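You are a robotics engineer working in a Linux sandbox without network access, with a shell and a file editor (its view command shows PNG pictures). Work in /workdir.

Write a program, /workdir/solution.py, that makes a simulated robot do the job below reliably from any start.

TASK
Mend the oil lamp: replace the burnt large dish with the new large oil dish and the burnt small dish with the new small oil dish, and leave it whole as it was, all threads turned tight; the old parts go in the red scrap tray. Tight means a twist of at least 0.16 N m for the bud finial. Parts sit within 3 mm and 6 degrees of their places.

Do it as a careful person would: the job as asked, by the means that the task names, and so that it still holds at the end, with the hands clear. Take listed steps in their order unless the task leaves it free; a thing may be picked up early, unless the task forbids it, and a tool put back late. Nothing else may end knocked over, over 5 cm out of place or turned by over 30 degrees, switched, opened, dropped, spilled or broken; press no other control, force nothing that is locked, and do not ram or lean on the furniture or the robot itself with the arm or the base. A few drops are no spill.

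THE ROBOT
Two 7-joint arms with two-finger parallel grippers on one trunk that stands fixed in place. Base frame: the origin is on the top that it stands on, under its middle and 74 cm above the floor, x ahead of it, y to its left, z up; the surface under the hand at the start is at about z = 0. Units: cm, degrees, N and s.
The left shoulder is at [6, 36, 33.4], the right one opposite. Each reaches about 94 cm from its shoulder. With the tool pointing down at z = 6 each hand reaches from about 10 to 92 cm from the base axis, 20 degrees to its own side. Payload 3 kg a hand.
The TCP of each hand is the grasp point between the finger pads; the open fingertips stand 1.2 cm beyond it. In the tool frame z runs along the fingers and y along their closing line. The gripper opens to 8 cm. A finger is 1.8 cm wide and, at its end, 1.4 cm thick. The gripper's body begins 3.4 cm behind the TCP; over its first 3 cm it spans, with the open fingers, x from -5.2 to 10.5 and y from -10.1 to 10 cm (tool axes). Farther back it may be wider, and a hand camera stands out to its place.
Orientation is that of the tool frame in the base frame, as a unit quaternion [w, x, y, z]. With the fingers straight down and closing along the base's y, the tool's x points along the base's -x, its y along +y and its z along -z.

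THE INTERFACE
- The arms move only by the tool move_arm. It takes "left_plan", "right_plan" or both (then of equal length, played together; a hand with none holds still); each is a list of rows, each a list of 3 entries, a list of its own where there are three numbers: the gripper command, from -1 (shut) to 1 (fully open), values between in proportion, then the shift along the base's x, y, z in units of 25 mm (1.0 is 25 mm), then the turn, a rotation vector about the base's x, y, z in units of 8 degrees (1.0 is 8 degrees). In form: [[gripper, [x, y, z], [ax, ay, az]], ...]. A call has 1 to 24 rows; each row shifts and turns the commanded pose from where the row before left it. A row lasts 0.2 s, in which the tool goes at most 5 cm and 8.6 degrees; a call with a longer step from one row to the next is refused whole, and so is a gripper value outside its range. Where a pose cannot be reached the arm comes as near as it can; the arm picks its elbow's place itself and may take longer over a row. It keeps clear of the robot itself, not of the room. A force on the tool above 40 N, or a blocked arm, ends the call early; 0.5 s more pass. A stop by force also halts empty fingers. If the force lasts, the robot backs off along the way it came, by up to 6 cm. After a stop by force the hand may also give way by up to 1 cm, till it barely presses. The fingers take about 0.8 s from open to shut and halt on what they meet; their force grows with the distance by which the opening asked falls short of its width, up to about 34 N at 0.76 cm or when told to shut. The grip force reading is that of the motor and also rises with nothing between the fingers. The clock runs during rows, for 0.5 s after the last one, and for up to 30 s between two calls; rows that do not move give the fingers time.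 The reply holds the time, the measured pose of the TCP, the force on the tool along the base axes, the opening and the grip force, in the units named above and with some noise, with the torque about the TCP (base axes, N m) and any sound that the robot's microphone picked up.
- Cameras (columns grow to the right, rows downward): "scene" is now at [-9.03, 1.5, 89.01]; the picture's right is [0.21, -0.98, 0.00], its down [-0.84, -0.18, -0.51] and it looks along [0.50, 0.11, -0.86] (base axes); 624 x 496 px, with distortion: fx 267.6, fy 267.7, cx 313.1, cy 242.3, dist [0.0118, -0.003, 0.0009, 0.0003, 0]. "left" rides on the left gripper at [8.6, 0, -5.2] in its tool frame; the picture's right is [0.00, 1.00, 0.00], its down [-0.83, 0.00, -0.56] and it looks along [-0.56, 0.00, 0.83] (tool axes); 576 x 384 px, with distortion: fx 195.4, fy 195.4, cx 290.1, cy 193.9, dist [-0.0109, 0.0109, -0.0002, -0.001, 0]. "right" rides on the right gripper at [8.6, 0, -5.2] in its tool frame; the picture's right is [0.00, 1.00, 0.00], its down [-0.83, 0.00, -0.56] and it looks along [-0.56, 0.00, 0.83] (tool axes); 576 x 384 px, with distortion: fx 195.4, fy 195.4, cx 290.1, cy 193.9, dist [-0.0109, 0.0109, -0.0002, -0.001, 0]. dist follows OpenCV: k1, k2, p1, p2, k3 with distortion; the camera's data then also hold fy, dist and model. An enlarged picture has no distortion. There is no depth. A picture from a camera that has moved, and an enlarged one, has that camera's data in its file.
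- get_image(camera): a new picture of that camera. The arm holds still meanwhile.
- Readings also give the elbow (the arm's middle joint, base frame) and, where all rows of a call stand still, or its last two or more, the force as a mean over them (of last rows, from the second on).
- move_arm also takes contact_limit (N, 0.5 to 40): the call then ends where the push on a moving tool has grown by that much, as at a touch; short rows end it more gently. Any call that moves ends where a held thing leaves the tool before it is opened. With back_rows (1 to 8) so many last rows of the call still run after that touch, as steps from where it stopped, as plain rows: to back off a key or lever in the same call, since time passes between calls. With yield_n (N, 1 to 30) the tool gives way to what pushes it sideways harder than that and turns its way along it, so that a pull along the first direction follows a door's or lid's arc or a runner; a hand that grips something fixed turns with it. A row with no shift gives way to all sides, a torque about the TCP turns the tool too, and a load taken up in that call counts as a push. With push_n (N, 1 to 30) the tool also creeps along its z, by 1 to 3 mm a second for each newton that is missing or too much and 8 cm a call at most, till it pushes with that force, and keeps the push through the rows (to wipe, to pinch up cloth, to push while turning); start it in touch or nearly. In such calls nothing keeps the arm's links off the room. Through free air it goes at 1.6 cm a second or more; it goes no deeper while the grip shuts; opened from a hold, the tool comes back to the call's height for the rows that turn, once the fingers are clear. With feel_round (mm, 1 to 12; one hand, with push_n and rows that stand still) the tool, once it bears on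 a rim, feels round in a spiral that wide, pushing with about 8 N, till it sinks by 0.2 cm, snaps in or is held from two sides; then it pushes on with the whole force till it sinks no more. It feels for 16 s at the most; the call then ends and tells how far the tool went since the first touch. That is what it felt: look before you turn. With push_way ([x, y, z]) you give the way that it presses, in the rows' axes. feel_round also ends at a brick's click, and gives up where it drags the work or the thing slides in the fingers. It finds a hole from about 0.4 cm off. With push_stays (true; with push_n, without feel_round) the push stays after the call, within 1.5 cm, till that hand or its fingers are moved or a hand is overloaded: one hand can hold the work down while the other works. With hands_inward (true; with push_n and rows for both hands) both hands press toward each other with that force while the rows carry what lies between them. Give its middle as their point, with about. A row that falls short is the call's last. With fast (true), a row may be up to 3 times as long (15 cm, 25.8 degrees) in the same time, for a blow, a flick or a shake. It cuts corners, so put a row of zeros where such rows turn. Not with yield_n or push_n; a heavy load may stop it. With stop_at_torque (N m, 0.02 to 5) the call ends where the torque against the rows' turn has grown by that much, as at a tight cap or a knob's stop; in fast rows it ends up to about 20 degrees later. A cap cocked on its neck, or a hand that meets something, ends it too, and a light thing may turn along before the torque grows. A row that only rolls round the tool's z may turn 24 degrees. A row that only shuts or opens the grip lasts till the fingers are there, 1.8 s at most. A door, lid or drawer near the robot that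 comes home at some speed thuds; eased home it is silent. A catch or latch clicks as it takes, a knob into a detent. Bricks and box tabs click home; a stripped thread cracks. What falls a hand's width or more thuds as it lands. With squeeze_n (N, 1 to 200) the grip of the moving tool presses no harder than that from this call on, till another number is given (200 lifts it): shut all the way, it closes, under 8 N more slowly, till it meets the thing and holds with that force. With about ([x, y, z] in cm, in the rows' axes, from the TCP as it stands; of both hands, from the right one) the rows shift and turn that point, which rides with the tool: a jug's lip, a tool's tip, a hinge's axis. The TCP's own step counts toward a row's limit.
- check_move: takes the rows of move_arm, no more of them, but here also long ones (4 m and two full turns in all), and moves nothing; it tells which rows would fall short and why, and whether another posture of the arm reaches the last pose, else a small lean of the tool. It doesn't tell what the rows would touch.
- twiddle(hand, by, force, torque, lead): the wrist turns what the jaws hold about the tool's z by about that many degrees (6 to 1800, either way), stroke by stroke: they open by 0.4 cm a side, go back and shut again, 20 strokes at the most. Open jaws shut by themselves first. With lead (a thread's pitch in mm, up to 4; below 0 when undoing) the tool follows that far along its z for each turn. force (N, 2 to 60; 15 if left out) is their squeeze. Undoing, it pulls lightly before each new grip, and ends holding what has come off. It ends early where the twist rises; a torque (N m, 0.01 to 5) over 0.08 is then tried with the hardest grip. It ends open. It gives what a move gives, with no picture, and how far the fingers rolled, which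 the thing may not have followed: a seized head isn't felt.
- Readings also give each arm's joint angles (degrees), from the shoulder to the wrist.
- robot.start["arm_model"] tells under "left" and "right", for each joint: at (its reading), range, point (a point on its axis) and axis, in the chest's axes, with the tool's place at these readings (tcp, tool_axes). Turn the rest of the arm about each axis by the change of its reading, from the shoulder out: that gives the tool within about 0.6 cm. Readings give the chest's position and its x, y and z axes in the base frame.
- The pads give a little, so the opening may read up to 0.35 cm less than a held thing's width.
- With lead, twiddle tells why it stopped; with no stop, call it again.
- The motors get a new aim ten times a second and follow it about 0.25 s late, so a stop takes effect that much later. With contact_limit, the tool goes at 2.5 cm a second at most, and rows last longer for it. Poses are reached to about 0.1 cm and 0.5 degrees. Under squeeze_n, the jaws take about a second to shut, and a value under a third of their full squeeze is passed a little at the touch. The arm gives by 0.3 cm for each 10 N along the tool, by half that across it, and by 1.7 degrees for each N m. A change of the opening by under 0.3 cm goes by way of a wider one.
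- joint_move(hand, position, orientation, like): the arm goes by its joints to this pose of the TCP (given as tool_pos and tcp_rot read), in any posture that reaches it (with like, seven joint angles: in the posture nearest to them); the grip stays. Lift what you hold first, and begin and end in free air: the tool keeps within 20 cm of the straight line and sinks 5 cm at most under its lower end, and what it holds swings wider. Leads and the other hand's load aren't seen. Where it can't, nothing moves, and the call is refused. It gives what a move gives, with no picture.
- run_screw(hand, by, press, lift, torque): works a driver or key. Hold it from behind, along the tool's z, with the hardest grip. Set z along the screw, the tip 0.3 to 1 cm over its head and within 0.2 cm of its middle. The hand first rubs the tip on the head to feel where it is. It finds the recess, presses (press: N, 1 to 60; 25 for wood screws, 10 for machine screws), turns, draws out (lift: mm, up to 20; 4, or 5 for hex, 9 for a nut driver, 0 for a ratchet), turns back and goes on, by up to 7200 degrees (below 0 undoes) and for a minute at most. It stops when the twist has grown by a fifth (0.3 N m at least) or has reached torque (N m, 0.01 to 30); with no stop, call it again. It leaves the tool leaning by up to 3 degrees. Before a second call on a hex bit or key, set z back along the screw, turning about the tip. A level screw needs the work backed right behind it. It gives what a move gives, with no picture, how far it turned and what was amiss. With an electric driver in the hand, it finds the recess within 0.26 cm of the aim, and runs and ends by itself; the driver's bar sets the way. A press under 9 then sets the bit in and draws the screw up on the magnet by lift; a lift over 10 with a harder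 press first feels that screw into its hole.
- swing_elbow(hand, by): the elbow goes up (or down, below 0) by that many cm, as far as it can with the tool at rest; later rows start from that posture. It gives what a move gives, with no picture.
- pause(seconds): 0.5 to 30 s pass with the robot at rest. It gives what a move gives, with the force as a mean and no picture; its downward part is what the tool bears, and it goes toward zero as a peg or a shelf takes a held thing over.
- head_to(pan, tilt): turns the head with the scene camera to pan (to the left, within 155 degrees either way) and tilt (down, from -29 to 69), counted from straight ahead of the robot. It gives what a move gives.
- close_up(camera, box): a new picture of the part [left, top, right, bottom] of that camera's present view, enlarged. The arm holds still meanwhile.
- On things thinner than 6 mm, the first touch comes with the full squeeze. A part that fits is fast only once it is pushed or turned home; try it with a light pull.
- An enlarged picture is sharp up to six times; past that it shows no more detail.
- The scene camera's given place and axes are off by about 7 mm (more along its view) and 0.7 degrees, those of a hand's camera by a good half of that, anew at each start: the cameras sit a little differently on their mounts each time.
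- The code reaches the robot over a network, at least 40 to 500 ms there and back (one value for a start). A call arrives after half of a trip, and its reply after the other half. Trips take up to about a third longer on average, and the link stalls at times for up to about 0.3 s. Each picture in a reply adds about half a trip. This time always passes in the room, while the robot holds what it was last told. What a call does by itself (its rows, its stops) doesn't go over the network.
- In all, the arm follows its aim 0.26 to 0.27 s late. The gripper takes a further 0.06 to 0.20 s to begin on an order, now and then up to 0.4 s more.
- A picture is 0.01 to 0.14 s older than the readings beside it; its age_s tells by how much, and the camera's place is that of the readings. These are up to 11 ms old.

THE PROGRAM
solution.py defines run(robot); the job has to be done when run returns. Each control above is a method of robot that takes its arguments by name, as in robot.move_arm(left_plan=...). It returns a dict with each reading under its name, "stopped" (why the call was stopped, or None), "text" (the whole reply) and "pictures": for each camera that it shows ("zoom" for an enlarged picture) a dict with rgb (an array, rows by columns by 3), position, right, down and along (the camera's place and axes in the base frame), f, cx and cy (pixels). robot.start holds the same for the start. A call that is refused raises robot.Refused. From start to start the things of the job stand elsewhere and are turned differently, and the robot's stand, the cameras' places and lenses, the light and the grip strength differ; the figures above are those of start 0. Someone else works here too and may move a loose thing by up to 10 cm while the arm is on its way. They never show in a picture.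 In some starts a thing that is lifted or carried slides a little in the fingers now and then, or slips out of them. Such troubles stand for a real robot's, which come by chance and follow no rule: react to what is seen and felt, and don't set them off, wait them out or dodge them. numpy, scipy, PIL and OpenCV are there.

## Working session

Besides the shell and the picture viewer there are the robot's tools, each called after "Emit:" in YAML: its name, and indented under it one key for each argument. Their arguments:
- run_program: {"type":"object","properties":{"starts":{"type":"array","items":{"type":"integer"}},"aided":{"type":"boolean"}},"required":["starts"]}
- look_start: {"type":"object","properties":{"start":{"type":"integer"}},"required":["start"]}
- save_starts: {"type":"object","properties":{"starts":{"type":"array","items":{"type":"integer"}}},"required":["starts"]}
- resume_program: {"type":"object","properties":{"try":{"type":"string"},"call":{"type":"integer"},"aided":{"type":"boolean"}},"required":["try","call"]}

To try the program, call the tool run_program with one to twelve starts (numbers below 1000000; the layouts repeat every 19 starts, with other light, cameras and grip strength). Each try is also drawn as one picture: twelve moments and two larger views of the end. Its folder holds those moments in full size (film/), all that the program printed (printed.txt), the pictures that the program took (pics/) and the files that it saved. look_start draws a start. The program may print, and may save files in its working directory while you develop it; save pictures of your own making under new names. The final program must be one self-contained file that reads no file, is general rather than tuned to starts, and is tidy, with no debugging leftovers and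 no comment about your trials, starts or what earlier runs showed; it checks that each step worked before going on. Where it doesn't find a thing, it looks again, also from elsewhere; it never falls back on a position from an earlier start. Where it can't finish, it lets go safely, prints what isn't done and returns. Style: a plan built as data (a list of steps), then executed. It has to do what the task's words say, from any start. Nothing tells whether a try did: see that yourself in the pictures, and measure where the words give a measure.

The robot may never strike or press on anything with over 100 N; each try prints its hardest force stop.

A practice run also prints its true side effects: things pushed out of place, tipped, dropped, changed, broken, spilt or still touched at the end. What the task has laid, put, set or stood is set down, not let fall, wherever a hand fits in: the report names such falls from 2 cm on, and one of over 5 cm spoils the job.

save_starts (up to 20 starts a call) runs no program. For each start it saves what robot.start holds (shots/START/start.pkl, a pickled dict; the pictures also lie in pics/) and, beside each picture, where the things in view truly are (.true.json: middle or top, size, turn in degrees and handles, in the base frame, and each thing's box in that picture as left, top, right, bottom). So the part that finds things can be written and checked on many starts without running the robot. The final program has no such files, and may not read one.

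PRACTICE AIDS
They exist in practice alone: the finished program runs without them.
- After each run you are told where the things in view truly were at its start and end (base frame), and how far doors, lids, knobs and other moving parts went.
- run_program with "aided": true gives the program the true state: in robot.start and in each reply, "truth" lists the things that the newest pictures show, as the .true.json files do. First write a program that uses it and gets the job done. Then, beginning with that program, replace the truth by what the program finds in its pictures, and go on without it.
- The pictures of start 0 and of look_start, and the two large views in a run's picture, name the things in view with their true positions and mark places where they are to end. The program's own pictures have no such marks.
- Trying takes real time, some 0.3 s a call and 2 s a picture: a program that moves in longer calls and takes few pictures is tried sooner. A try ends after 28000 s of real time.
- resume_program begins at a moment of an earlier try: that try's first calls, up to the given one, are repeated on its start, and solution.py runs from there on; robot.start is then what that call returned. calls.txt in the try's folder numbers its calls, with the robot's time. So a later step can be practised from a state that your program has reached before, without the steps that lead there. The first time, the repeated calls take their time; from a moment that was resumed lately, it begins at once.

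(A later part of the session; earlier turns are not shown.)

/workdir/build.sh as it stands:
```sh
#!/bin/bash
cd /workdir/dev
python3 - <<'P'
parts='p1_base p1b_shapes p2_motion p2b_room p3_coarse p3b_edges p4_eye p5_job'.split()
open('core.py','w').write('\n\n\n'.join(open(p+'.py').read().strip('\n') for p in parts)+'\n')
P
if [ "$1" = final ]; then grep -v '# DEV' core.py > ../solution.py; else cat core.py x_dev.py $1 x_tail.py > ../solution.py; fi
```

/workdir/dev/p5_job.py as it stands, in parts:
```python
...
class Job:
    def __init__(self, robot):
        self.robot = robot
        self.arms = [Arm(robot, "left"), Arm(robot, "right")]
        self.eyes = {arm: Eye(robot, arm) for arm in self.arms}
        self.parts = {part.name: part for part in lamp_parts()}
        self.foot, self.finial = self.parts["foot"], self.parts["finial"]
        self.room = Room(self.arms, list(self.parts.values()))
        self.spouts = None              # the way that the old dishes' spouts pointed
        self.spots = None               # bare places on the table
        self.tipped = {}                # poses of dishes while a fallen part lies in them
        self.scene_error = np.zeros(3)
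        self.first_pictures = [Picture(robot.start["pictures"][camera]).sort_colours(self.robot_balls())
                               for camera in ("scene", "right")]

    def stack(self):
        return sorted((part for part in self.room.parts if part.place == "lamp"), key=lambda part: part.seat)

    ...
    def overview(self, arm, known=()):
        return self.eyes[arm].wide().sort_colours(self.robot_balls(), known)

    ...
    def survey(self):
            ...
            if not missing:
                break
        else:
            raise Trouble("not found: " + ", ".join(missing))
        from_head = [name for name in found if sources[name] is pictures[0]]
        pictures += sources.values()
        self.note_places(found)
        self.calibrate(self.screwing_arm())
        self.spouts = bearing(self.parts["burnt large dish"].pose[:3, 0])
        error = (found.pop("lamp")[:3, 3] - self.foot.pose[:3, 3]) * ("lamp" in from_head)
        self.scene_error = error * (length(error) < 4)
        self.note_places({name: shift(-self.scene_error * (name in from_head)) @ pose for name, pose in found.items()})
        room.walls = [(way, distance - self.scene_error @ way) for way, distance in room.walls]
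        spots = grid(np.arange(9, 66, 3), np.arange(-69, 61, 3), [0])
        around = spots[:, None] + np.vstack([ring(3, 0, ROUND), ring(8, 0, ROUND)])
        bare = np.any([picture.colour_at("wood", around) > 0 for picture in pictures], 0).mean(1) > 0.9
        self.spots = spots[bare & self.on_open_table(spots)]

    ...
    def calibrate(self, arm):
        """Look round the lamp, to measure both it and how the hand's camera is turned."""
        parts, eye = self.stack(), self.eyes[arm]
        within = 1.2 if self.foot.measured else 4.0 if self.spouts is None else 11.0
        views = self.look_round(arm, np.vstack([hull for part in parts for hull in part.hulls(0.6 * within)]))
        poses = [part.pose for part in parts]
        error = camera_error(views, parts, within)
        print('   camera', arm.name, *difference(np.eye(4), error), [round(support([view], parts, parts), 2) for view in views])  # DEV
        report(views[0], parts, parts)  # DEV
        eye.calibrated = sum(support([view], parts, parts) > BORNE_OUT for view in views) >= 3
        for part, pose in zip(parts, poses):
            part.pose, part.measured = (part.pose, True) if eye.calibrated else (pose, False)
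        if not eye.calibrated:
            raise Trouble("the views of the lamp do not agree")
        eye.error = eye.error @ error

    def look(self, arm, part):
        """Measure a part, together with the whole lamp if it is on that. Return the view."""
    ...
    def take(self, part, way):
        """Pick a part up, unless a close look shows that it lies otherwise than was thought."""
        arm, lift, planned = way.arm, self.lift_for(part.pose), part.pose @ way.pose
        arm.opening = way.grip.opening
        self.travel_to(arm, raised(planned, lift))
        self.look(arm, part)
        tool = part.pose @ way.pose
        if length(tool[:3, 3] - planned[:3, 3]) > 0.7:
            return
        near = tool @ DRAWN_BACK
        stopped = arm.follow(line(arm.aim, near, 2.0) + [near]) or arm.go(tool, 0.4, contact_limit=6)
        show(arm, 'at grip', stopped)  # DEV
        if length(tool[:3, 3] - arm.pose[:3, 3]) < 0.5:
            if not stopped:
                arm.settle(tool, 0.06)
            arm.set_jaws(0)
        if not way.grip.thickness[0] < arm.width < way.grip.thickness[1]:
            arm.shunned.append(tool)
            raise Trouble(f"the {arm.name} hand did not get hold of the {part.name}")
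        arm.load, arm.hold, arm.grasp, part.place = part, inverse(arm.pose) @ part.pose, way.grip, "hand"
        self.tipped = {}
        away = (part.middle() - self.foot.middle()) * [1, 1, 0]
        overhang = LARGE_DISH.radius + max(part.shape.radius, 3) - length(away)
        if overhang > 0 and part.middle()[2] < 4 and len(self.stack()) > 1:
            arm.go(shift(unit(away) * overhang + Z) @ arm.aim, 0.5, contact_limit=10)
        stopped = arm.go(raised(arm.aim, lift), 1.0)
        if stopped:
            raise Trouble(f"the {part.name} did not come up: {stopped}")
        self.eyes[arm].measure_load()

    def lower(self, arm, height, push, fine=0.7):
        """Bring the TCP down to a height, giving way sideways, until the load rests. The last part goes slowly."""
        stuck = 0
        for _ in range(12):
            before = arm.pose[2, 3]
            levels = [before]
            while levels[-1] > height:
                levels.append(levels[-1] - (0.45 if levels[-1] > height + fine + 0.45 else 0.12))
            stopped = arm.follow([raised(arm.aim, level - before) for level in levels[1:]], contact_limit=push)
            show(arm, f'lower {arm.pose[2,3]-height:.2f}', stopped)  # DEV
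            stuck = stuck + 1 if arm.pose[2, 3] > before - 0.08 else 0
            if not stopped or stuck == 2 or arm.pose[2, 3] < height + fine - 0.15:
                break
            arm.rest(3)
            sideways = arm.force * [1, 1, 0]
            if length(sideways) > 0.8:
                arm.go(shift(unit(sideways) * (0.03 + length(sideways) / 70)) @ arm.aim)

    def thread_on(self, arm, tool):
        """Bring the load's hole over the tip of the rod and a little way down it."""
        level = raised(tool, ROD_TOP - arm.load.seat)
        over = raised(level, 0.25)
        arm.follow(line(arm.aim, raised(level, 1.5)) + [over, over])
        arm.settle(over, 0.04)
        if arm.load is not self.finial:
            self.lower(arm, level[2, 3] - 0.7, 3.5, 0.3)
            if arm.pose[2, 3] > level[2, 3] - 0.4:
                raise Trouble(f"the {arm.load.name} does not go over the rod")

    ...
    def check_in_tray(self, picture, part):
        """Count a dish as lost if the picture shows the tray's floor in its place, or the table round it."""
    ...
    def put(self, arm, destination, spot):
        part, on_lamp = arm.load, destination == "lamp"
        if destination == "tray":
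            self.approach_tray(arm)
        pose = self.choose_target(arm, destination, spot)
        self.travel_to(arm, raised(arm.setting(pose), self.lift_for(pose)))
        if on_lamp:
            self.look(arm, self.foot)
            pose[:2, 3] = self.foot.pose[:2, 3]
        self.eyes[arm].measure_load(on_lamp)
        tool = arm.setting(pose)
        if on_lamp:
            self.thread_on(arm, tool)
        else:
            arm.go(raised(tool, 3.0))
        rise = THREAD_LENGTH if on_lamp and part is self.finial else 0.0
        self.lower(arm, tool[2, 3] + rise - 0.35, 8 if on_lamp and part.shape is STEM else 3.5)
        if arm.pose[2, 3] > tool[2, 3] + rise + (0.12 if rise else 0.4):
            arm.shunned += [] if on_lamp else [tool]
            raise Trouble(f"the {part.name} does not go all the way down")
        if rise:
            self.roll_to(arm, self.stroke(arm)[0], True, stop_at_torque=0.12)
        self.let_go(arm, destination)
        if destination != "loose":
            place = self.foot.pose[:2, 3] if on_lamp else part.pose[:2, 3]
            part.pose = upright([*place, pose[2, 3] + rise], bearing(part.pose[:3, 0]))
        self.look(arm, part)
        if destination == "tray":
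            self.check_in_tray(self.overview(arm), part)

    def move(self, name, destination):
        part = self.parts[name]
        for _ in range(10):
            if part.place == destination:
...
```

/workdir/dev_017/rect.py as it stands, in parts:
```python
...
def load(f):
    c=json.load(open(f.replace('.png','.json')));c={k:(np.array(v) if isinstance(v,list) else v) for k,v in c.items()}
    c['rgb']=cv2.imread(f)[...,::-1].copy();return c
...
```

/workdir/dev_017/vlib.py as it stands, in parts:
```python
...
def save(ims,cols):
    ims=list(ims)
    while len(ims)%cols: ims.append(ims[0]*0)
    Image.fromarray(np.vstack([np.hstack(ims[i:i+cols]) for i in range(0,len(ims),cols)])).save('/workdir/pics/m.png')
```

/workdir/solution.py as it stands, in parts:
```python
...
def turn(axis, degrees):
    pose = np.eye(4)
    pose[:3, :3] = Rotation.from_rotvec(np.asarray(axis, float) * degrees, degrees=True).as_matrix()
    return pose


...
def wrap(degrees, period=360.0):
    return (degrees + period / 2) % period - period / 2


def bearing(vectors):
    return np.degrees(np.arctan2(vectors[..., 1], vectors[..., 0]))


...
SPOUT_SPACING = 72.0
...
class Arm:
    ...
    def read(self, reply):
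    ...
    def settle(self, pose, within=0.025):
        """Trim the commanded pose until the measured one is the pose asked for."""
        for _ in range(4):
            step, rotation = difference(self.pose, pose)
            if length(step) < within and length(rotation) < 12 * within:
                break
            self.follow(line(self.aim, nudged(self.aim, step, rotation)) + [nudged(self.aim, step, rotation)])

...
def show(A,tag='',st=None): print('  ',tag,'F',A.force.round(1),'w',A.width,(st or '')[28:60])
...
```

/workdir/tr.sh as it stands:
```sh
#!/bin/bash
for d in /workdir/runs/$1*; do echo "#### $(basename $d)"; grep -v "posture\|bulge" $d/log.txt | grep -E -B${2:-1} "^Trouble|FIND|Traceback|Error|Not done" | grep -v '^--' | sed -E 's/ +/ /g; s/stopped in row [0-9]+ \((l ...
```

```bash
cd /workdir && sed -n '/def setting/,$p' dev/p2_motion.py; cat dev/p4_eye.py; sed -n 1,40p dev/x_dev.py
```

```text
    def setting(self, poses):
        """The tool's poses that set the load down in these poses; it leans if else the hand would meet the table."""
        pose, shape = poses.reshape(-1, 4, 4)[0], self.load.shape
        tool = pose @ inverse(self.hold)
        axis = unit(np.cross(Z, tool[:3, 2]))
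        for angle in np.linspace(0, 180 - lean(tool), 30):
            leaning = nudged(pose, 0, axis * angle)
            tool = raised(leaning, shape.lowest(pose) - shape.lowest(leaning)) @ inverse(self.hold)
            if over_table(placed_balls(tool, HAND_BALLS)) > 0:
                break
        tool = raised(tool, max(0, -over_table(placed_balls(tool, tool_balls(self.grasp.opening)))))
        return poses @ inverse(pose) @ tool

    def go(self, pose, pace=3.0, **options):
        return self.follow(line(self.aim, pose, pace), **options)

    def rest(self, rows=2):
        return self.follow([self.aim] * rows)

    def settle(self, pose, within=0.025):
        """Trim the commanded pose until the measured one is the pose asked for."""
        for _ in range(4):
            step, rotation = difference(self.pose, pose)
            if length(step) < within and length(rotation) < 12 * within:
                break
            self.follow(line(self.aim, nudged(self.aim, step, rotation)) + [nudged(self.aim, step, rotation)])

    def astray(self, facing=None):
        """How many degrees the joints are from their usual posture, or from one with the shoulder facing a way."""
        _, ease, angles = self.chain.solve(self.aim[None], facing)
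        return np.abs(angles[0] - self.angles)[:6].max() * (ease[0] > -20)

    def take_posture(self, facing=None):
        """With the hand at rest in free air, bring the elbow back up, or make the shoulder face a certain way."""
        change = self.astray(facing)
        if change < (18 if facing is None else 10):
            return
        if change > 70 and self.aim[2, 3] < 25:     # on a long swing the hand may sink a little
            self.go(raised(self.aim, 25 - self.aim[2, 3]))
        angles = self.chain.solve(self.aim[None], facing)[2][0]
        x, y, z, w = Rotation.from_matrix(self.aim[:3, :3]).as_quat().tolist()
        goal = dict(hand=self.name, position=self.aim[:3, 3].tolist(), orientation=[w, x, y, z])
        print('   posture', self.name, self.clock, self.aim[:3, 3].round(), self.angles.round(), '->', angles.round(), facing)  # DEV
        with suppress(self.robot.Refused):
            for like in np.linspace(self.angles, angles, int(change / 30) + 2)[1:]:
                before = self.angles  # DEV
                self.read(self.robot.joint_move(like=like.tolist(), **goal))
                self.aim = self.pose
                print('      ', self.clock, self.angles.round(), 'bulge', (self.chain.forward((before + self.angles)[None] / 2)[2][0, :3, 3] - self.pose[:3, 3]).round(1))  # DEV

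    def cross(self, poses):
        """Follow a long way through free air bit by bit, so that the elbow cannot stray far."""
        stopped = None
        while poses and not stopped:
            self.take_posture()
            rows = 8 if self.astray() < 25 else 2
            stopped, poses = self.follow(line(self.aim, poses[0]) + poses[1:rows]), poses[rows:]
        return stopped

    def set_jaws(self, opening):
        self.opening = opening
        self.rest(1)



BORNE_OUT, PLAIN_TO_SEE = 0.55, 0.7     # shares of an outline that the pictures must show


class Eye:
    """The camera on one hand."""

    def __init__(self, robot, arm):
        self.robot, self.arm = robot, arm
        self.lens = Picture(robot.start["pictures"][arm.name])
        self.mount = inverse(arm.pose) @ self.lens.pose
        self.error = np.eye(4)
        self.calibrated = False

    def view(self, reply, name):
        view = View(reply["pictures"][name], self.arm.pose, self.arm.width)
        view.pose = view.pose @ self.error
        dump(self, reply, name, view)  # DEV
        return view

    def wide(self):
        return self.view(self.robot.get_image(camera=self.arm.name), self.arm.name)

    def close(self, points):
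        """An enlarged view that just holds the points."""
        size = self.lens.size
        pixels = self.lens.project(points, self.arm.pose @ self.mount @ self.error).clip(0, size)
        low, high = pixels.min(0), pixels.max(0)
        half = np.clip(((high - low) / size).max() * 1.05, 1 / 6, 1) * size / 2
        middle = np.clip((low + high) / 2, half, size - half)
        box = np.rint([*(middle - half), *(middle + half)]).astype(int).tolist()
        return self.view(self.robot.close_up(camera=self.arm.name, box=box), "zoom")

    def off_centre(self, tool, point):
        """How far a point would be, with the tool in a pose, from the middle of the view above the fingers."""
        return length(unit(carry(inverse(tool @ self.mount), point[None])[0]) - unit(np.array([0, -0.25, 1])))

    def align(self):
        """Learn from the finger pads where the camera really sits; return whether they were made out."""
        view = self.wide()
        pads = locate_pads(view)
        seen = support([view], [pads], None) > PLAIN_TO_SEE
        if seen:
            self.error = self.error @ inverse(view.pose) @ view.tool @ inverse(pads.pose) @ view.pose
        print('   pads', self.arm.name, self.error[:3, 3], round(support([view], [pads], None), 2))  # DEV
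        return seen

    def measure_standing(self, parts, scene):
        """Measure a stack of upright parts, looking farther round if need be; return the view, or None."""
        poses = [part.pose for part in parts]
        for reaches in ([1.2 if parts[0].measured else 3.2], [12.0, 1.2]):
            for within in reaches:
                view = self.close(np.vstack([hull for part in parts for hull in part.hulls(0.8 * within)]))
                locate_standing([view], parts, scene, within)
                report(view, parts, scene)  # DEV
            if support([view], parts, scene) > BORNE_OUT:
                for part in parts:
                    part.measured = True
                return view
            for part, pose in zip(parts, poses):
                part.pose, part.measured = pose, False
        return None

    def measure_loose(self, part, scene):
        view = self.close(np.vstack(part.hulls(1.0)))
        fit([view], [part], scene, [Freedom([part], (0.1, 0.1, 0.02, 1, 1, 2), shift(part.middle()))])
        report(view, [part], scene)  # DEV
        return view if support([view], [part], scene) > BORNE_OUT else None

    def measure_load(self, finely=False):
        """See how the load sits in the hand; finely, with a closer look at the end that goes over the rod."""
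        arm, part = self.arm, self.arm.load
        for swing in (12, 90):
            part.pose = arm.pose @ arm.hold
            view = self.close(np.vstack(part.hulls(0.6 + swing / 30)))
            locate_held(view, part, swing)
            report(view, [part], [part])  # DEV
            if support([view], [part], [part]) > BORNE_OUT:
                break
        else:
            raise Trouble(f"cannot make out how the {part.name} sits in the {arm.name} hand")
        if finely:
            views = [view, self.close(carry(part.pose, ring(2.0, 0.5, ROUND)))]
            fit(views, [part], [part], [slack_in_hand(part, arm.pose)], (0.1, 0.06, 0.06))
            report(views[1], [part], [part])  # DEV
        arm.hold = inverse(arm.pose) @ part.pose
import pickle
np.set_printoptions(suppress=True,precision=2,linewidth=200)
NAMES={'foot':'oil lamp foot','stem':'lamp stem','finial':'bud finial','new large dish':'large oil dish','new small dish':'small oil dish','burnt large dish':'burnt large dish','burnt small dish':'burnt small dish'}
COUNT=[0]
def truth(r): return {t['name']:t for t in r.get('truth') or []}
def hub(t):
    k=.33 if 'large' in t['name'] else .22 if 'small' in t['name'] else 0
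    c=np.array(t['centre'])-ring(k,0,t['yaw']-90);c[2]=t['foot_top_z'][0];return upright(c,t['yaw']-90)
def show(A,tag='',st=None): print('  ',tag,'F',A.force.round(1),'w',A.width,(st or '')[28:60])
def dump(eye,reply,name,view):
    COUNT[0]+=1;view.number=COUNT[0];view.truth=truth(reply)
    pickle.dump(dict(hand=eye.arm.name,tool=view.tool,width=view.opening,error=eye.error,truth=view.truth,pic=reply['pictures'][name],parts=[]),open(f'v{COUNT[0]:03d}.pkl','wb'))
def versus(view,p):
    t=view.truth.get(NAMES[p.name])
    if not t: return f'at {p.pose[:3,3]} lean {lean(p.pose):.1f} yaw {bearing(p.pose[:3,0])%72:.0f}'
    c=np.array([*hub(t)[:2,3],t['centre'][2]])
    return f"err {p.middle()-c} lean {lean(p.pose):.1f}/{t['tilt']}"+' BIG'*int(length(p.middle()-c)>.17)
def report(view,parts,scene):
    p=parts[-1]
    pickle.dump([(q.name,q.place,q.pose) for q in parts],open(f'f{view.number:03d}.pkl','wb'))
    print(f'   v{view.number} {p.name} {p.place} sup {support([view],parts,scene):.2f} {support([view],[p],scene):.2f}',versus(view,p))
def report_tray(view,old,new,before,score):
    t=view.truth.get('red scrap tray');c=t['centre'][:2] if t else old[:2,3];y=t['yaw'] if t else bearing(old[:3,0])
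    print('   tray',before,old[:2,3]-c,round(wrap(bearing(old[:3,0])-y,180)),'->',round(score,2),new[:2,3]-c,round(wrap(bearing(new[:3,0])-y,180)))
def dump_find(views,guess,known,places):
    pickle.dump(dict(views=[v.number for v in views],guess=(guess.name,guess.pose),known=[(q.name,q.place,q.pose) for q in known],places=places),open(f'find{views[0].number:03d}.pkl','wb'))
    print(f'   FIND v{views[0].number} {guess.name} n {len(places)} sup {support(views,[guess],known+[guess]):.2f}',guess.middle(),versus(max(views,key=lambda v:NAMES[guess.name] in v.truth),guess))
def log_angles(A,reply):
    import sys,os
    if os.environ.get('MOCK'): return
    n=A.chain.solve(A.pose[None])[2];P=A.chain.forward(np.vstack([n,A.angles]))[0][:,3]
    f=sys._getframe(2);names=[]
    while f and len(names)<3: names.append(f.f_code.co_name);f=f.f_back
    with open('angles.txt','a') as o: print(A.clock,A.name,A.pose[:3,3].round(),A.angles.round().astype(int),'dq',int(np.abs(n[0]-A.angles)[:6].max()),'de',round(length(P[0]-P[1]),1),*names[1:],file=o)
STATES=[0]
def dump_state(J):
    STATES[0]+=1
    if STATES[0]>6: return
    pickle.dump(dict(parts=[(p.name,p.place,p.pose,p.measured) for p in J.room.parts],walls=J.room.walls,leaflet=J.room.leaflet,tray=J.room.tray,spots=J.spots,spouts=J.spouts,
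      arms=[dict(pose=a.pose,aim=a.aim,angles=a.angles,width=a.width,opening=a.opening,load=a.load and a.load.name,hold=a.hold,grasp=a.grasp and (a.grasp.poses,a.grasp.opening,a.grasp.thickness),shunned=a.shunned,error=J.eyes[a].error,cal=J.eyes[a].calibrated) for a in J.arms]),open(f'state{STATES[0]}.pkl','wb'))
```

```bash
cd /workdir && f(){ grep -v "posture\|bulge" $1 | sed -E 's/ +/ /g; s/stopped in row [0-9]+ \((left|right) hand\)://; s/; the commanded.*//; s/: the force on the tool ch.*//' | cut -c1-140; }; f runs/055_start3014/log.txt | grep "camera\|pads\|undo"; f runs/055_start3014/log.txt | sed -n '/fit the new large/,/ do 0.5/p' | grep -v STOP; echo ======; f runs/055_start3018/log.txt | grep -v "^ "
```

```text
== see how the hand cameras sit 0.0 0.0
 pads left [ 0.27 0.33 -0.21] 0.86
 pads right [ 0.16 0.4 -1.07] 0.89
 camera left [-0.02 0.1 -0.05] [ 0.53 -0.08 -0.16] [0.84, 0.82, 0.85, 0.87]
 undo 0.00 F [ 6.1 1.8 -0.5] w 2.45 
 undo 0.06 F [ 3.8 0.8 -0.4] w 2.4 
 undo 0.12 F [ 5.5 2.8 -0.2] w 2.43 
 undo 0.19 F [ 6.8 3.8 -1.5] w 2.43 
 undo 0.25 F [ 5.9 4.8 -0.9] w 2.44 
 undo 0.31 F [ 5.8 0.1 -3.5] w 2.45 
 undo 0.38 F [-2.8 5.2 -0.7] w 2.42 
 undo 0.44 F [-1.2 3.5 3. ] w 2.41 
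 undo 0.50 F [-0.8 -0.4 -0.2] w 2.43 
 undo 0.56 F [-3.1 6.1 -0.3] w 2.41 
== fit the new large dish 228.5 258.4
new large dish left lamp None 1.86
 v27 new large dish table sup 0.91 0.91 at [19.79 10.69 0. ] lean 0.0 yaw 71
 at grip F [0.4 0. 0.5] w 1.27 
 v28 new large dish hand sup 0.93 0.93 at [19.99 10.55 4.93] lean 0.7 yaw 70
 v29 foot lamp sup 0.82 0.82 at [50.86 13.3 0. ] lean 0.0 yaw 0
 v30 new large dish hand sup 0.81 0.81 at [51.05 13.51 13.32] lean 0.4 yaw 26
 v31 new large dish hand sup 0.84 0.84 at [51.04 13.49 13.32] lean 0.3 yaw 26
 lower -0.04 F [ 0. 0.5 -1.8] w 0.31 
 lower 5.07 F [-0.3 -1.5 -1.6] w 0.31 
 lower 0.39 F [-0.4 -1.2 -2.2] w 0.31 )
 v32 new large dish lamp sup 0.92 0.89 at [50.85 13.39 4.4 ] lean 0.0 yaw 26
== fit the stem 307.2 262.6
stem left lamp None 2.03
 v33 stem table sup 0.95 0.95 at [53.89 60.05 0. ] lean 0.0 yaw 72
 at grip F [ 0.5 0.2 -0.6] w 4.21 
 v34 stem hand sup 0.93 0.93 at [53.92 59.91 4.98] lean 0.3 yaw 72
 v35 new large dish lamp sup 0.81 0.77 at [50.85 13.37 4.4 ] lean 0.0 yaw 25
 v36 stem hand sup 0.93 0.93 at [50.71 13.32 13.37] lean 0.1 yaw 72
 v37 stem hand sup 0.86 0.86 at [50.71 13.3 13.37] lean 0.2 yaw 72
 lower 0.69 F [-0.3 0.7 -1.8] w 2.57 
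 lower 0.64 F [-0.8 0.3 -2.3] w 2.57 
 lower 0.66 F [ 1.6 0.2 -1.6] w 2.57 
Trouble: the stem does not go over the rod
 v38 new large dish lamp sup 0.81 0.78 at [50.87 13.38 4.4 ] lean 0.0 yaw 26
 v39 stem hand sup 0.93 0.93 at [50.75 13.3 13.42] lean 0.6 yaw 0
 v40 stem hand sup 0.87 0.87 at [50.74 13.29 13.42] lean 0.6 yaw 0
 lower -0.06 F [-0.2 -0.4 -1.7] w 2.57 
 lower 0.36 F [ 0.2 -0.2 -2.3] w 2.57 )
 v41 stem lamp sup 0.85 0.87 at [50.9 13.27 4.7 ] lean 0.0 yaw 0
== fit the new small dish 361.4 262.6
new small dish left lamp None 1.86
 v42 new small dish table sup 0.81 0.81 at [34.97 42.54 0. ] lean 0.0 yaw 22
new small dish left lamp None 1.86
 v43 new small dish table sup 0.83 0.83 at [34.98 42.57 0. ] lean 0.0 yaw 22
 at grip F [-0.1 -0.5 0.9] w 1.29 
 v44 new small dish hand sup 0.87 0.87 at [35.05 42.76 4.98] lean 1.4 yaw 21
 v45 stem lamp sup 0.84 0.84 at [50.9 13.31 4.7 ] lean 0.0 yaw 0
 v46 new small dish hand sup 0.84 0.84 at [50.82 13.35 15.19] lean 0.6 yaw 26
 v47 new small dish hand sup 0.83 0.83 at [50.81 13.33 15.16] lean 0.6 yaw 26
 lower 0.65 F [ 0.1 0.1 -1. ] w 0.32 
 lower 0.59 F [-0.5 0.3 -0.6] w 0.32 
 lower 0.58 F [-0.1 0.4 -0.1] w 0.32 
Trouble: the new small dish does not go over the rod
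 v48 stem lamp sup 0.82 0.83 at [50.9 13.3 4.7] lean 0.0 yaw 0
 v49 new small dish hand sup 0.86 0.86 at [50.93 13.3 15.38] lean 0.2 yaw 26
 v50 new small dish hand sup 0.80 0.80 at [50.91 13.27 15.34] lean 0.4 yaw 26
 lower -0.16 F [0.3 1. 0.7] w 0.32 
 lower 0.34 F [0.9 0.3 0.8] w 0.32 
 v51 new small dish lamp sup 0.81 0.82 at [50.84 13.23 10.3 ] lean 0.0 yaw 25
== screw the finial on tight 414.5 262.6
finial left lamp None 2.76
 v52 finial table sup 0.88 0.88 at [63.01 48.04 0. ] lean 0.0 yaw 30
 at grip F [-0.6 0.1 0. ] w 3.64 
 v53 finial hand sup 0.92 0.92 at [62.9 48.11 4.8 ] lean 1.0 yaw 30
 v54 new small dish lamp sup 0.84 0.85 at [50.8 13.26 10.3 ] lean 0.0 yaw 25
 v55 finial hand sup 0.88 0.88 at [50.67 13.31 15.5 ] lean 0.3 yaw 18
 v56 finial hand sup 0.90 0.90 at [50.67 13.31 15.53] lean 0.7 yaw 18
 lower 0.29 F [ 3.2 2.6 -2.7] w 2.43 
 v57 finial lamp sup 0.86 0.84 at [50.88 13.27 11.22] lean 0.0 yaw 29
 v58 finial lamp sup 0.86 0.83 at [50.88 13.28 11.22] lean 0.0 yaw 29
 v58 finial lamp sup 0.83 0.83 at [50.84 13.29 11.16] lean 0.0 yaw 0
 do 0.56 F [ 3.1 1.3 -0.6] w 2.41 
======
== see how the hand cameras sit 0.0 0.0
== find the lamp, the new dishes and the tray 1.0 2.6
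== unscrew the finial 63.8 35.0
== stand the finial aside 261.3 35.0
== put the burnt small dish in the tray 278.7 35.0
burnt small dish left table [36. 9. 0.] 1.71
burnt small dish right tray None 1.86
== stand the stem aside 343.5 397.7
stem left table [42. 0. 0.] 1.41
== put the burnt large dish in the tray 471.5 430.7
burnt large dish left table [36. 18. 0.] 1.98
burnt large dish right tray None 1.86
== fit the new large dish 527.0 580.2
new large dish left lamp None 1.86
new large dish right table [36. 18. 0.] 1.22
new large dish left lamp None 1.86
== fit the stem 755.9 713.0
stem left lamp None 1.55
== fit the new small dish 814.5 713.0
new small dish left lamp None 1.86
== screw the finial on tight 860.9 713.0
finial left lamp None 2.19
head pan, tilt: [-34.6, 67.1]
fingers rolled: 11.0
strokes: 2
stopped: the twist at the wrist rose to the torque asked for
== check the tray and draw the hands back 1103.3 713.0
The lamp is mended.
```

```bash
cd /workdir && ls runs/054_start3003/pics | grep png | tr '\n' ' '; echo; grep -n "close_up\|get_image" runs/054_start3003/calls.txt | awk '{printf "%s:%s ", $1,$2}'; python3 - <<'P'
from PIL import Image, ImageDraw
import glob
fs=sorted(glob.glob('/workdir/runs/054_start3003/pics/*.png'))[15:51]
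out=Image.new('RGB',(6*260,6*174))
for k,f in enumerate(fs):
    im=Image.open(f).convert('RGB').resize((260,174)); ImageDraw.Draw(im).text((2,2),f.split('/')[-1],fill='white'); out.paste(im,(k%6*260,k//6*174))
out.save('/tmp/m.png')
P
```

```text
000_left.png 000_right.png 000_scene.png 002_left.png 004_right.png 008_scene.png 017_zoom.png 022_zoom.png 028_zoom.png 033_zoom.png 036_zoom.png 107_zoom.png 112_zoom.png 117_zoom.png 133_zoom.png 140_zoom.png 144_right.png 146_zoom.png 152_zoom.png 153_right.png 161_zoom.png 168_zoom.png 175_zoom.png 177_zoom.png 182_zoom.png 193_zoom.png 202_zoom.png 206_right.png 208_zoom.png 213_zoom.png 214_right.png 223_zoom.png 230_zoom.png 233_zoom.png 234_zoom.png 235_zoom.png 255_zoom.png 266_zoom.png 271_zoom.png 274_zoom.png 275_zoom.png 276_zoom.png 286_zoom.png 301_zoom.png 306_zoom.png 312_zoom.png 315_zoom.png 324_zoom.png 326_zoom.png 334_zoom.png 337_zoom.png 338_zoom.png 339_zoom.png 348_zoom.png 359_zoom.png 368_zoom.png 371_zoom.png 372_zoom.png 373_zoom.png 384_zoom.png 388_zoom.png 444_zoom.png 452_scene.png 
2:2:1.0 4:4:2.1 7:7:7.2 14:14:21.7 18:18:25.8 23:23:33.5 27:27:37.9 29:29:42.6 85:85:141.5 89:89:148.2 94:94:155.6 107:107:182.0 113:113:189.3 117:117:194.7 119:119:196.8 124:124:203.9 125:125:204.2 132:132:220.2 138:138:234.1 144:144:242.7 146:146:246.1 151:151:253.3 160:160:270.9 169:169:282.4 172:172:286.6 174:174:288.7 179:179:296.2 180:180:296.5 188:188:312.9 194:194:320.1 197:197:323.7 198:198:324.0 199:199:324.3 218:218:349.3 228:228:364.1 233:233:370.8 235:235:373.6 236:236:373.9 237:237:374.2 247:247:389.6 261:261:414.7 265:265:419.0 271:271:428.1 274:274:431.2 282:282:445.5 284:284:447.7 292:292:456.9 295:295:461.9 296:296:462.4 297:297:462.6 305:305:472.6 315:315:489.2 324:324:499.4 327:327:502.8 328:328:503.2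 329:329:503.5 339:339:517.3 343:343:522.4 396:396:627.5 403:403:638.9 
```

View /tmp/m.png

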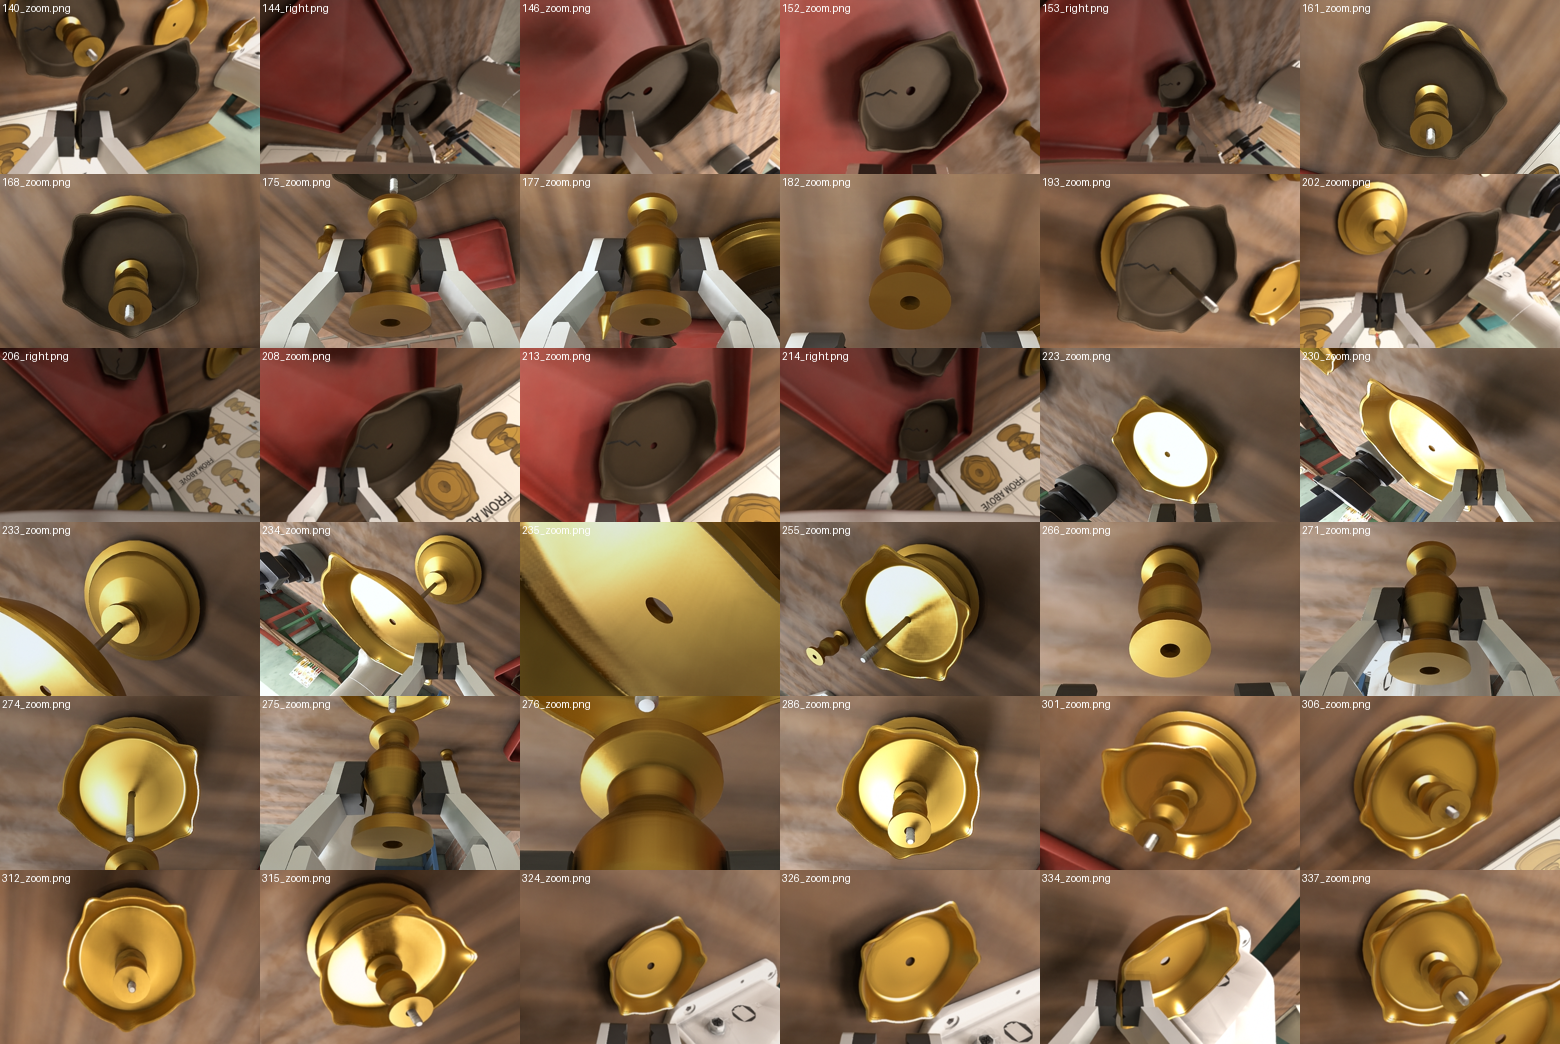

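```bash
cd /workdir && sed -n 126,145p runs/054_start3003/calls.txt; grep -n -A3 "stand the stem" runs/055_start3003/log.txt | head; grep "take" runs/055_start3003/angles.txt | sed -n 6,16p; grep -h "at grip" runs/05[0-25]_*/log.txt | grep -c force; grep -h "at grip" runs/05[0-25]_*/log.txt | wc -l; grep -B3 "at grip.*force" runs/05[0-25]_*/log.txt | cut -c1-170 | head -40
```

```text
126 209.2 s move_arm
127 211.4 s move_arm
128 213.7 s move_arm
129 215.5 s move_arm
130 218.0 s move_arm
131 220.1 s move_arm
132 220.2 s close_up
133 222.2 s move_arm
134 224.0 s move_arm
135 228.7 s move_arm
136 232.9 s move_arm
137 233.9 s move_arm
138 234.1 s close_up
139 236.0 s move_arm
140 237.9 s move_arm
141 238.9 s move_arm
142 240.2 s move_arm
143 242.6 s move_arm
144 242.7 s close_up
145 246.0 s move_arm
54:== stand the stem aside 169.1 203.2
55-stem left table None 3.0
56-   posture right 212.9 [ 19. -71.  32.] [-50. -30. -17. 148. -13.  62.  -5.] -> [-68. -29.   0. 149.  -4.  61. -12.] None
57-       214.3 [-69. -29.   1. 149.  -3.  61. -13.] bulge [-0.1 -0.1  0.2]
225.6 left [ 38. -13.   8.] [ 51  29   6 120  -5  32  40] dq 6 de 1.6 settle take
229.3 left [ 38. -13.  17.] [ 49  19   8 119  -3  42  39] dq 7 de 1.2 go take
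260.4 right [ 44. -16.   9.] [ 14  14   9 140  23  42 -58] dq 9 de 1.3 take move
262.2 right [ 43. -16.   7.] [ 14  17  10 141  24  39 -59] dq 10 de 1.7 go take
263.3 right [ 43. -16.   7.] [ 14  18   9 141  24  40 -60] dq 9 de 1.6 settle take
264.3 right [ 43. -16.   7.] [ 14  17  10 141  24  39 -60] dq 10 de 1.7 settle take
265.3 right [ 43. -16.   7.] [ 14  18  10 141  24  39 -59] dq 10 de 1.7 settle take
266.4 right [ 43. -16.   7.] [ 14  17  10 141  25  39 -60] dq 10 de 1.7 settle take
269.9 right [ 43. -16.  16.] [ 14   4  10 142  22  51 -56] dq 9 de 0.4 go take
301.3 left [28.  1.  4.] [ 69  23 -12 137  24  43 -80] dq 13 de 2.8 take move
303.1 left [27.  1.  2.] [ 68  25 -11 138  26  40 -81] dq 11 de 2.8 go take
1
313
runs/050_start2006/log.txt-new small dish left lamp None 1.86
runs/050_start2006/log.txt-   v41 new small dish table sup 0.81 0.81 at [36.33 30.03  0.  ] lean 0.0 yaw 36
runs/050_start2006/log.txt-   STOP left 364.9 stopped in row 6 (left hand): the force on the tool changed by as much as was asked; the commanded pose now lies on the row'
runs/050_start2006/log.txt:   at grip F [0.3 0.5 0. ] w 1.33 : the force on the tool changed 
```

```bash
cd /workdir && python3 - <<'P'
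import glob,pickle,numpy as np
for d in sorted(glob.glob('runs/05[0125]_*')):
    rows={}
    for f in sorted(glob.glob(d+'/f[0-9]*.pkl')):
        for n,pl,p in pickle.load(open(f,'rb')):
            if 'large' in n and pl=='lamp': rows.setdefault(n,[]).append(np.degrees(np.arctan2(p[1,0],p[0,0])))
    if not rows: continue
    r=rows['burnt large dish'][0]
    w=lambda v:((np.array(v)-r+36)%72-36).round(1).tolist()
    a=w(rows['burnt large dish']);b=w(rows.get('new large dish',[]))
    if max(map(abs,a+b))>1.5: print(d[-13:],a,b)
P
sed -n '/^def locate_standing/,/^def /p' dev/p3b_edges.py
```

```text
051_start2012 [0.0, 1.3, 3.1, 3.3] [-1.2, -1.4, -1.3, -1.3, -1.7, -1.2, -1.3]
051_start2029 [0.0, 0.8, 0.3, 0.3] [-2.8, -2.7, -2.7, -2.8, -2.6, -2.6, -3.2]
055_start3003 [0.0, 5.8, 5.4, 5.8] [0.5, 0.3, 0.3, 0.1, -0.1, -0.1, 0.2, 0.2]
def locate_standing(views, parts, scene, within, rise=0.0):
    """Fit a stack of upright parts that stands within a distance of where it is thought to be."""
    for reach, step in ((within, 0.4), (0.4, 0.2)):
        offsets = grid(span(reach, step), span(reach, step), span(min(rise, reach), step))
        known = [part for part in scene if part not in parts]
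        pose = search(views, parts[0], [parts[0].pose], offsets, step, known, parts[1:])[0][1]
        shift_all(parts, pose[:3, 3] - parts[0].pose[:3, 3])
    for dish in (part for part in parts if part.shape.rim):
        poses = [dish.pose @ turn(Z, yaw) for yaw in span(6 if dish.measured else SPOUT_SPACING / 2, 3)]
        dish.pose = search(views, dish, poses, np.zeros((1, 3)), 0.2)[0][1]
    play = [0.0] + [0.04] * (len(parts) - 1)
    fit(views, parts, scene, [Freedom(parts, (0.3, 0.3, min(rise, 0.3), 0, 0, 0), np.eye(4))]
        + [Freedom([part], (side, side, 0, 0, 0, 3 * bool(part.shape.rim))) for part, side in zip(parts, play)])


def locate_held(view, part, swing):
```

```bash
cd /workdir && python3 - <<'P'
p='dev/p5_job.py';s=open(p).read()
def rep(a,b):
    global s
    assert s.count(a)==1,a
    s=s.replace(a,b)
rep('''        self.spouts = None              # the way that the old dishes' spouts pointed
''','''        self.spouts = None              # the way that the spouts point on the lamp
''')
rep('''        self.spouts = bearing(self.parts["burnt large dish"].pose[:3, 0])
''','')
rep('4.0 if self.spouts is None else 11.0','4.0 if self.spots is None else 11.0')
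rep('''        self.look(arm, part)
        tool = part.pose @ way.pose
''','''        self.look(arm, part)
        self.spouts = next((bearing(each.pose[:3, 0]) for each in self.stack() if each.shape.rim), self.spouts)
        tool = part.pose @ way.pose
''')
rep('''            self.check_in_tray(self.overview(arm), part)

    def move''','''            self.check_in_tray(self.overview(arm), part)
        if on_lamp and part.shape.rim and abs(wrap(bearing(part.pose[:3, 0]) - self.spouts, SPOUT_SPACING)) > 4:
            part.place = "loose"        # its spouts are askew, so it is fitted anew

    def move''')
rep('''            show(arm, f'lower {arm.pose[2,3]-height:.2f}', stopped)  # DEV
''','''            show(arm, f'lower {arm.pose[2,3]-height:.2f} off {((arm.pose @ arm.hold) - self.foot.pose)[:3, 3]}', stopped)  # DEV
''')
rep('''        arm.settle(over, 0.04)
''','''        arm.settle(over, 0.04)
        show(arm, f'over {((arm.pose @ arm.hold) - self.foot.pose)[:3, 3]} aim {(arm.aim - arm.pose)[:3, 3]}')  # DEV
''')
open(p,'w').write(s)
P
cat > dev/x_turn.py <<'P'
_ct=Job.choose_target
DONE=set()
def _choose_target(self,arm,destination,spot=None):
    p=_ct(self,arm,destination,spot)
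    if destination=='lamp' and arm.load.shape.rim and arm.load.name not in DONE:
        DONE.add(arm.load.name);print('FORCED turn');return p@turn(Z,7)
    return p
Job.choose_target=_choose_target
P
./build.sh x_turn.py && python3 -c "import ast;ast.parse(open('solution.py').read())"; grep -n "spots" dev/p5_job.py | head -8
```

```text
28:        self.spots = None               # bare places on the table
197:        spots = grid(np.arange(9, 66, 3), np.arange(-69, 61, 3), [0])
198:        around = spots[:, None] + np.vstack([ring(3, 0, ROUND), ring(8, 0, ROUND)])
200:        self.spots = spots[bare & self.on_open_table(spots)]
234:        within = 1.2 if self.foot.measured else 4.0 if self.spots is None else 11.0
350:    def free_spots(self, part):
352:        room = self.room.clearance(np.insert(self.spots + Z, 3, part.shape.radius, 1)[:, None], [part])
353:        room = np.min([room, length(self.spots - self.foot.pose[:3, 3]) - 13]
```

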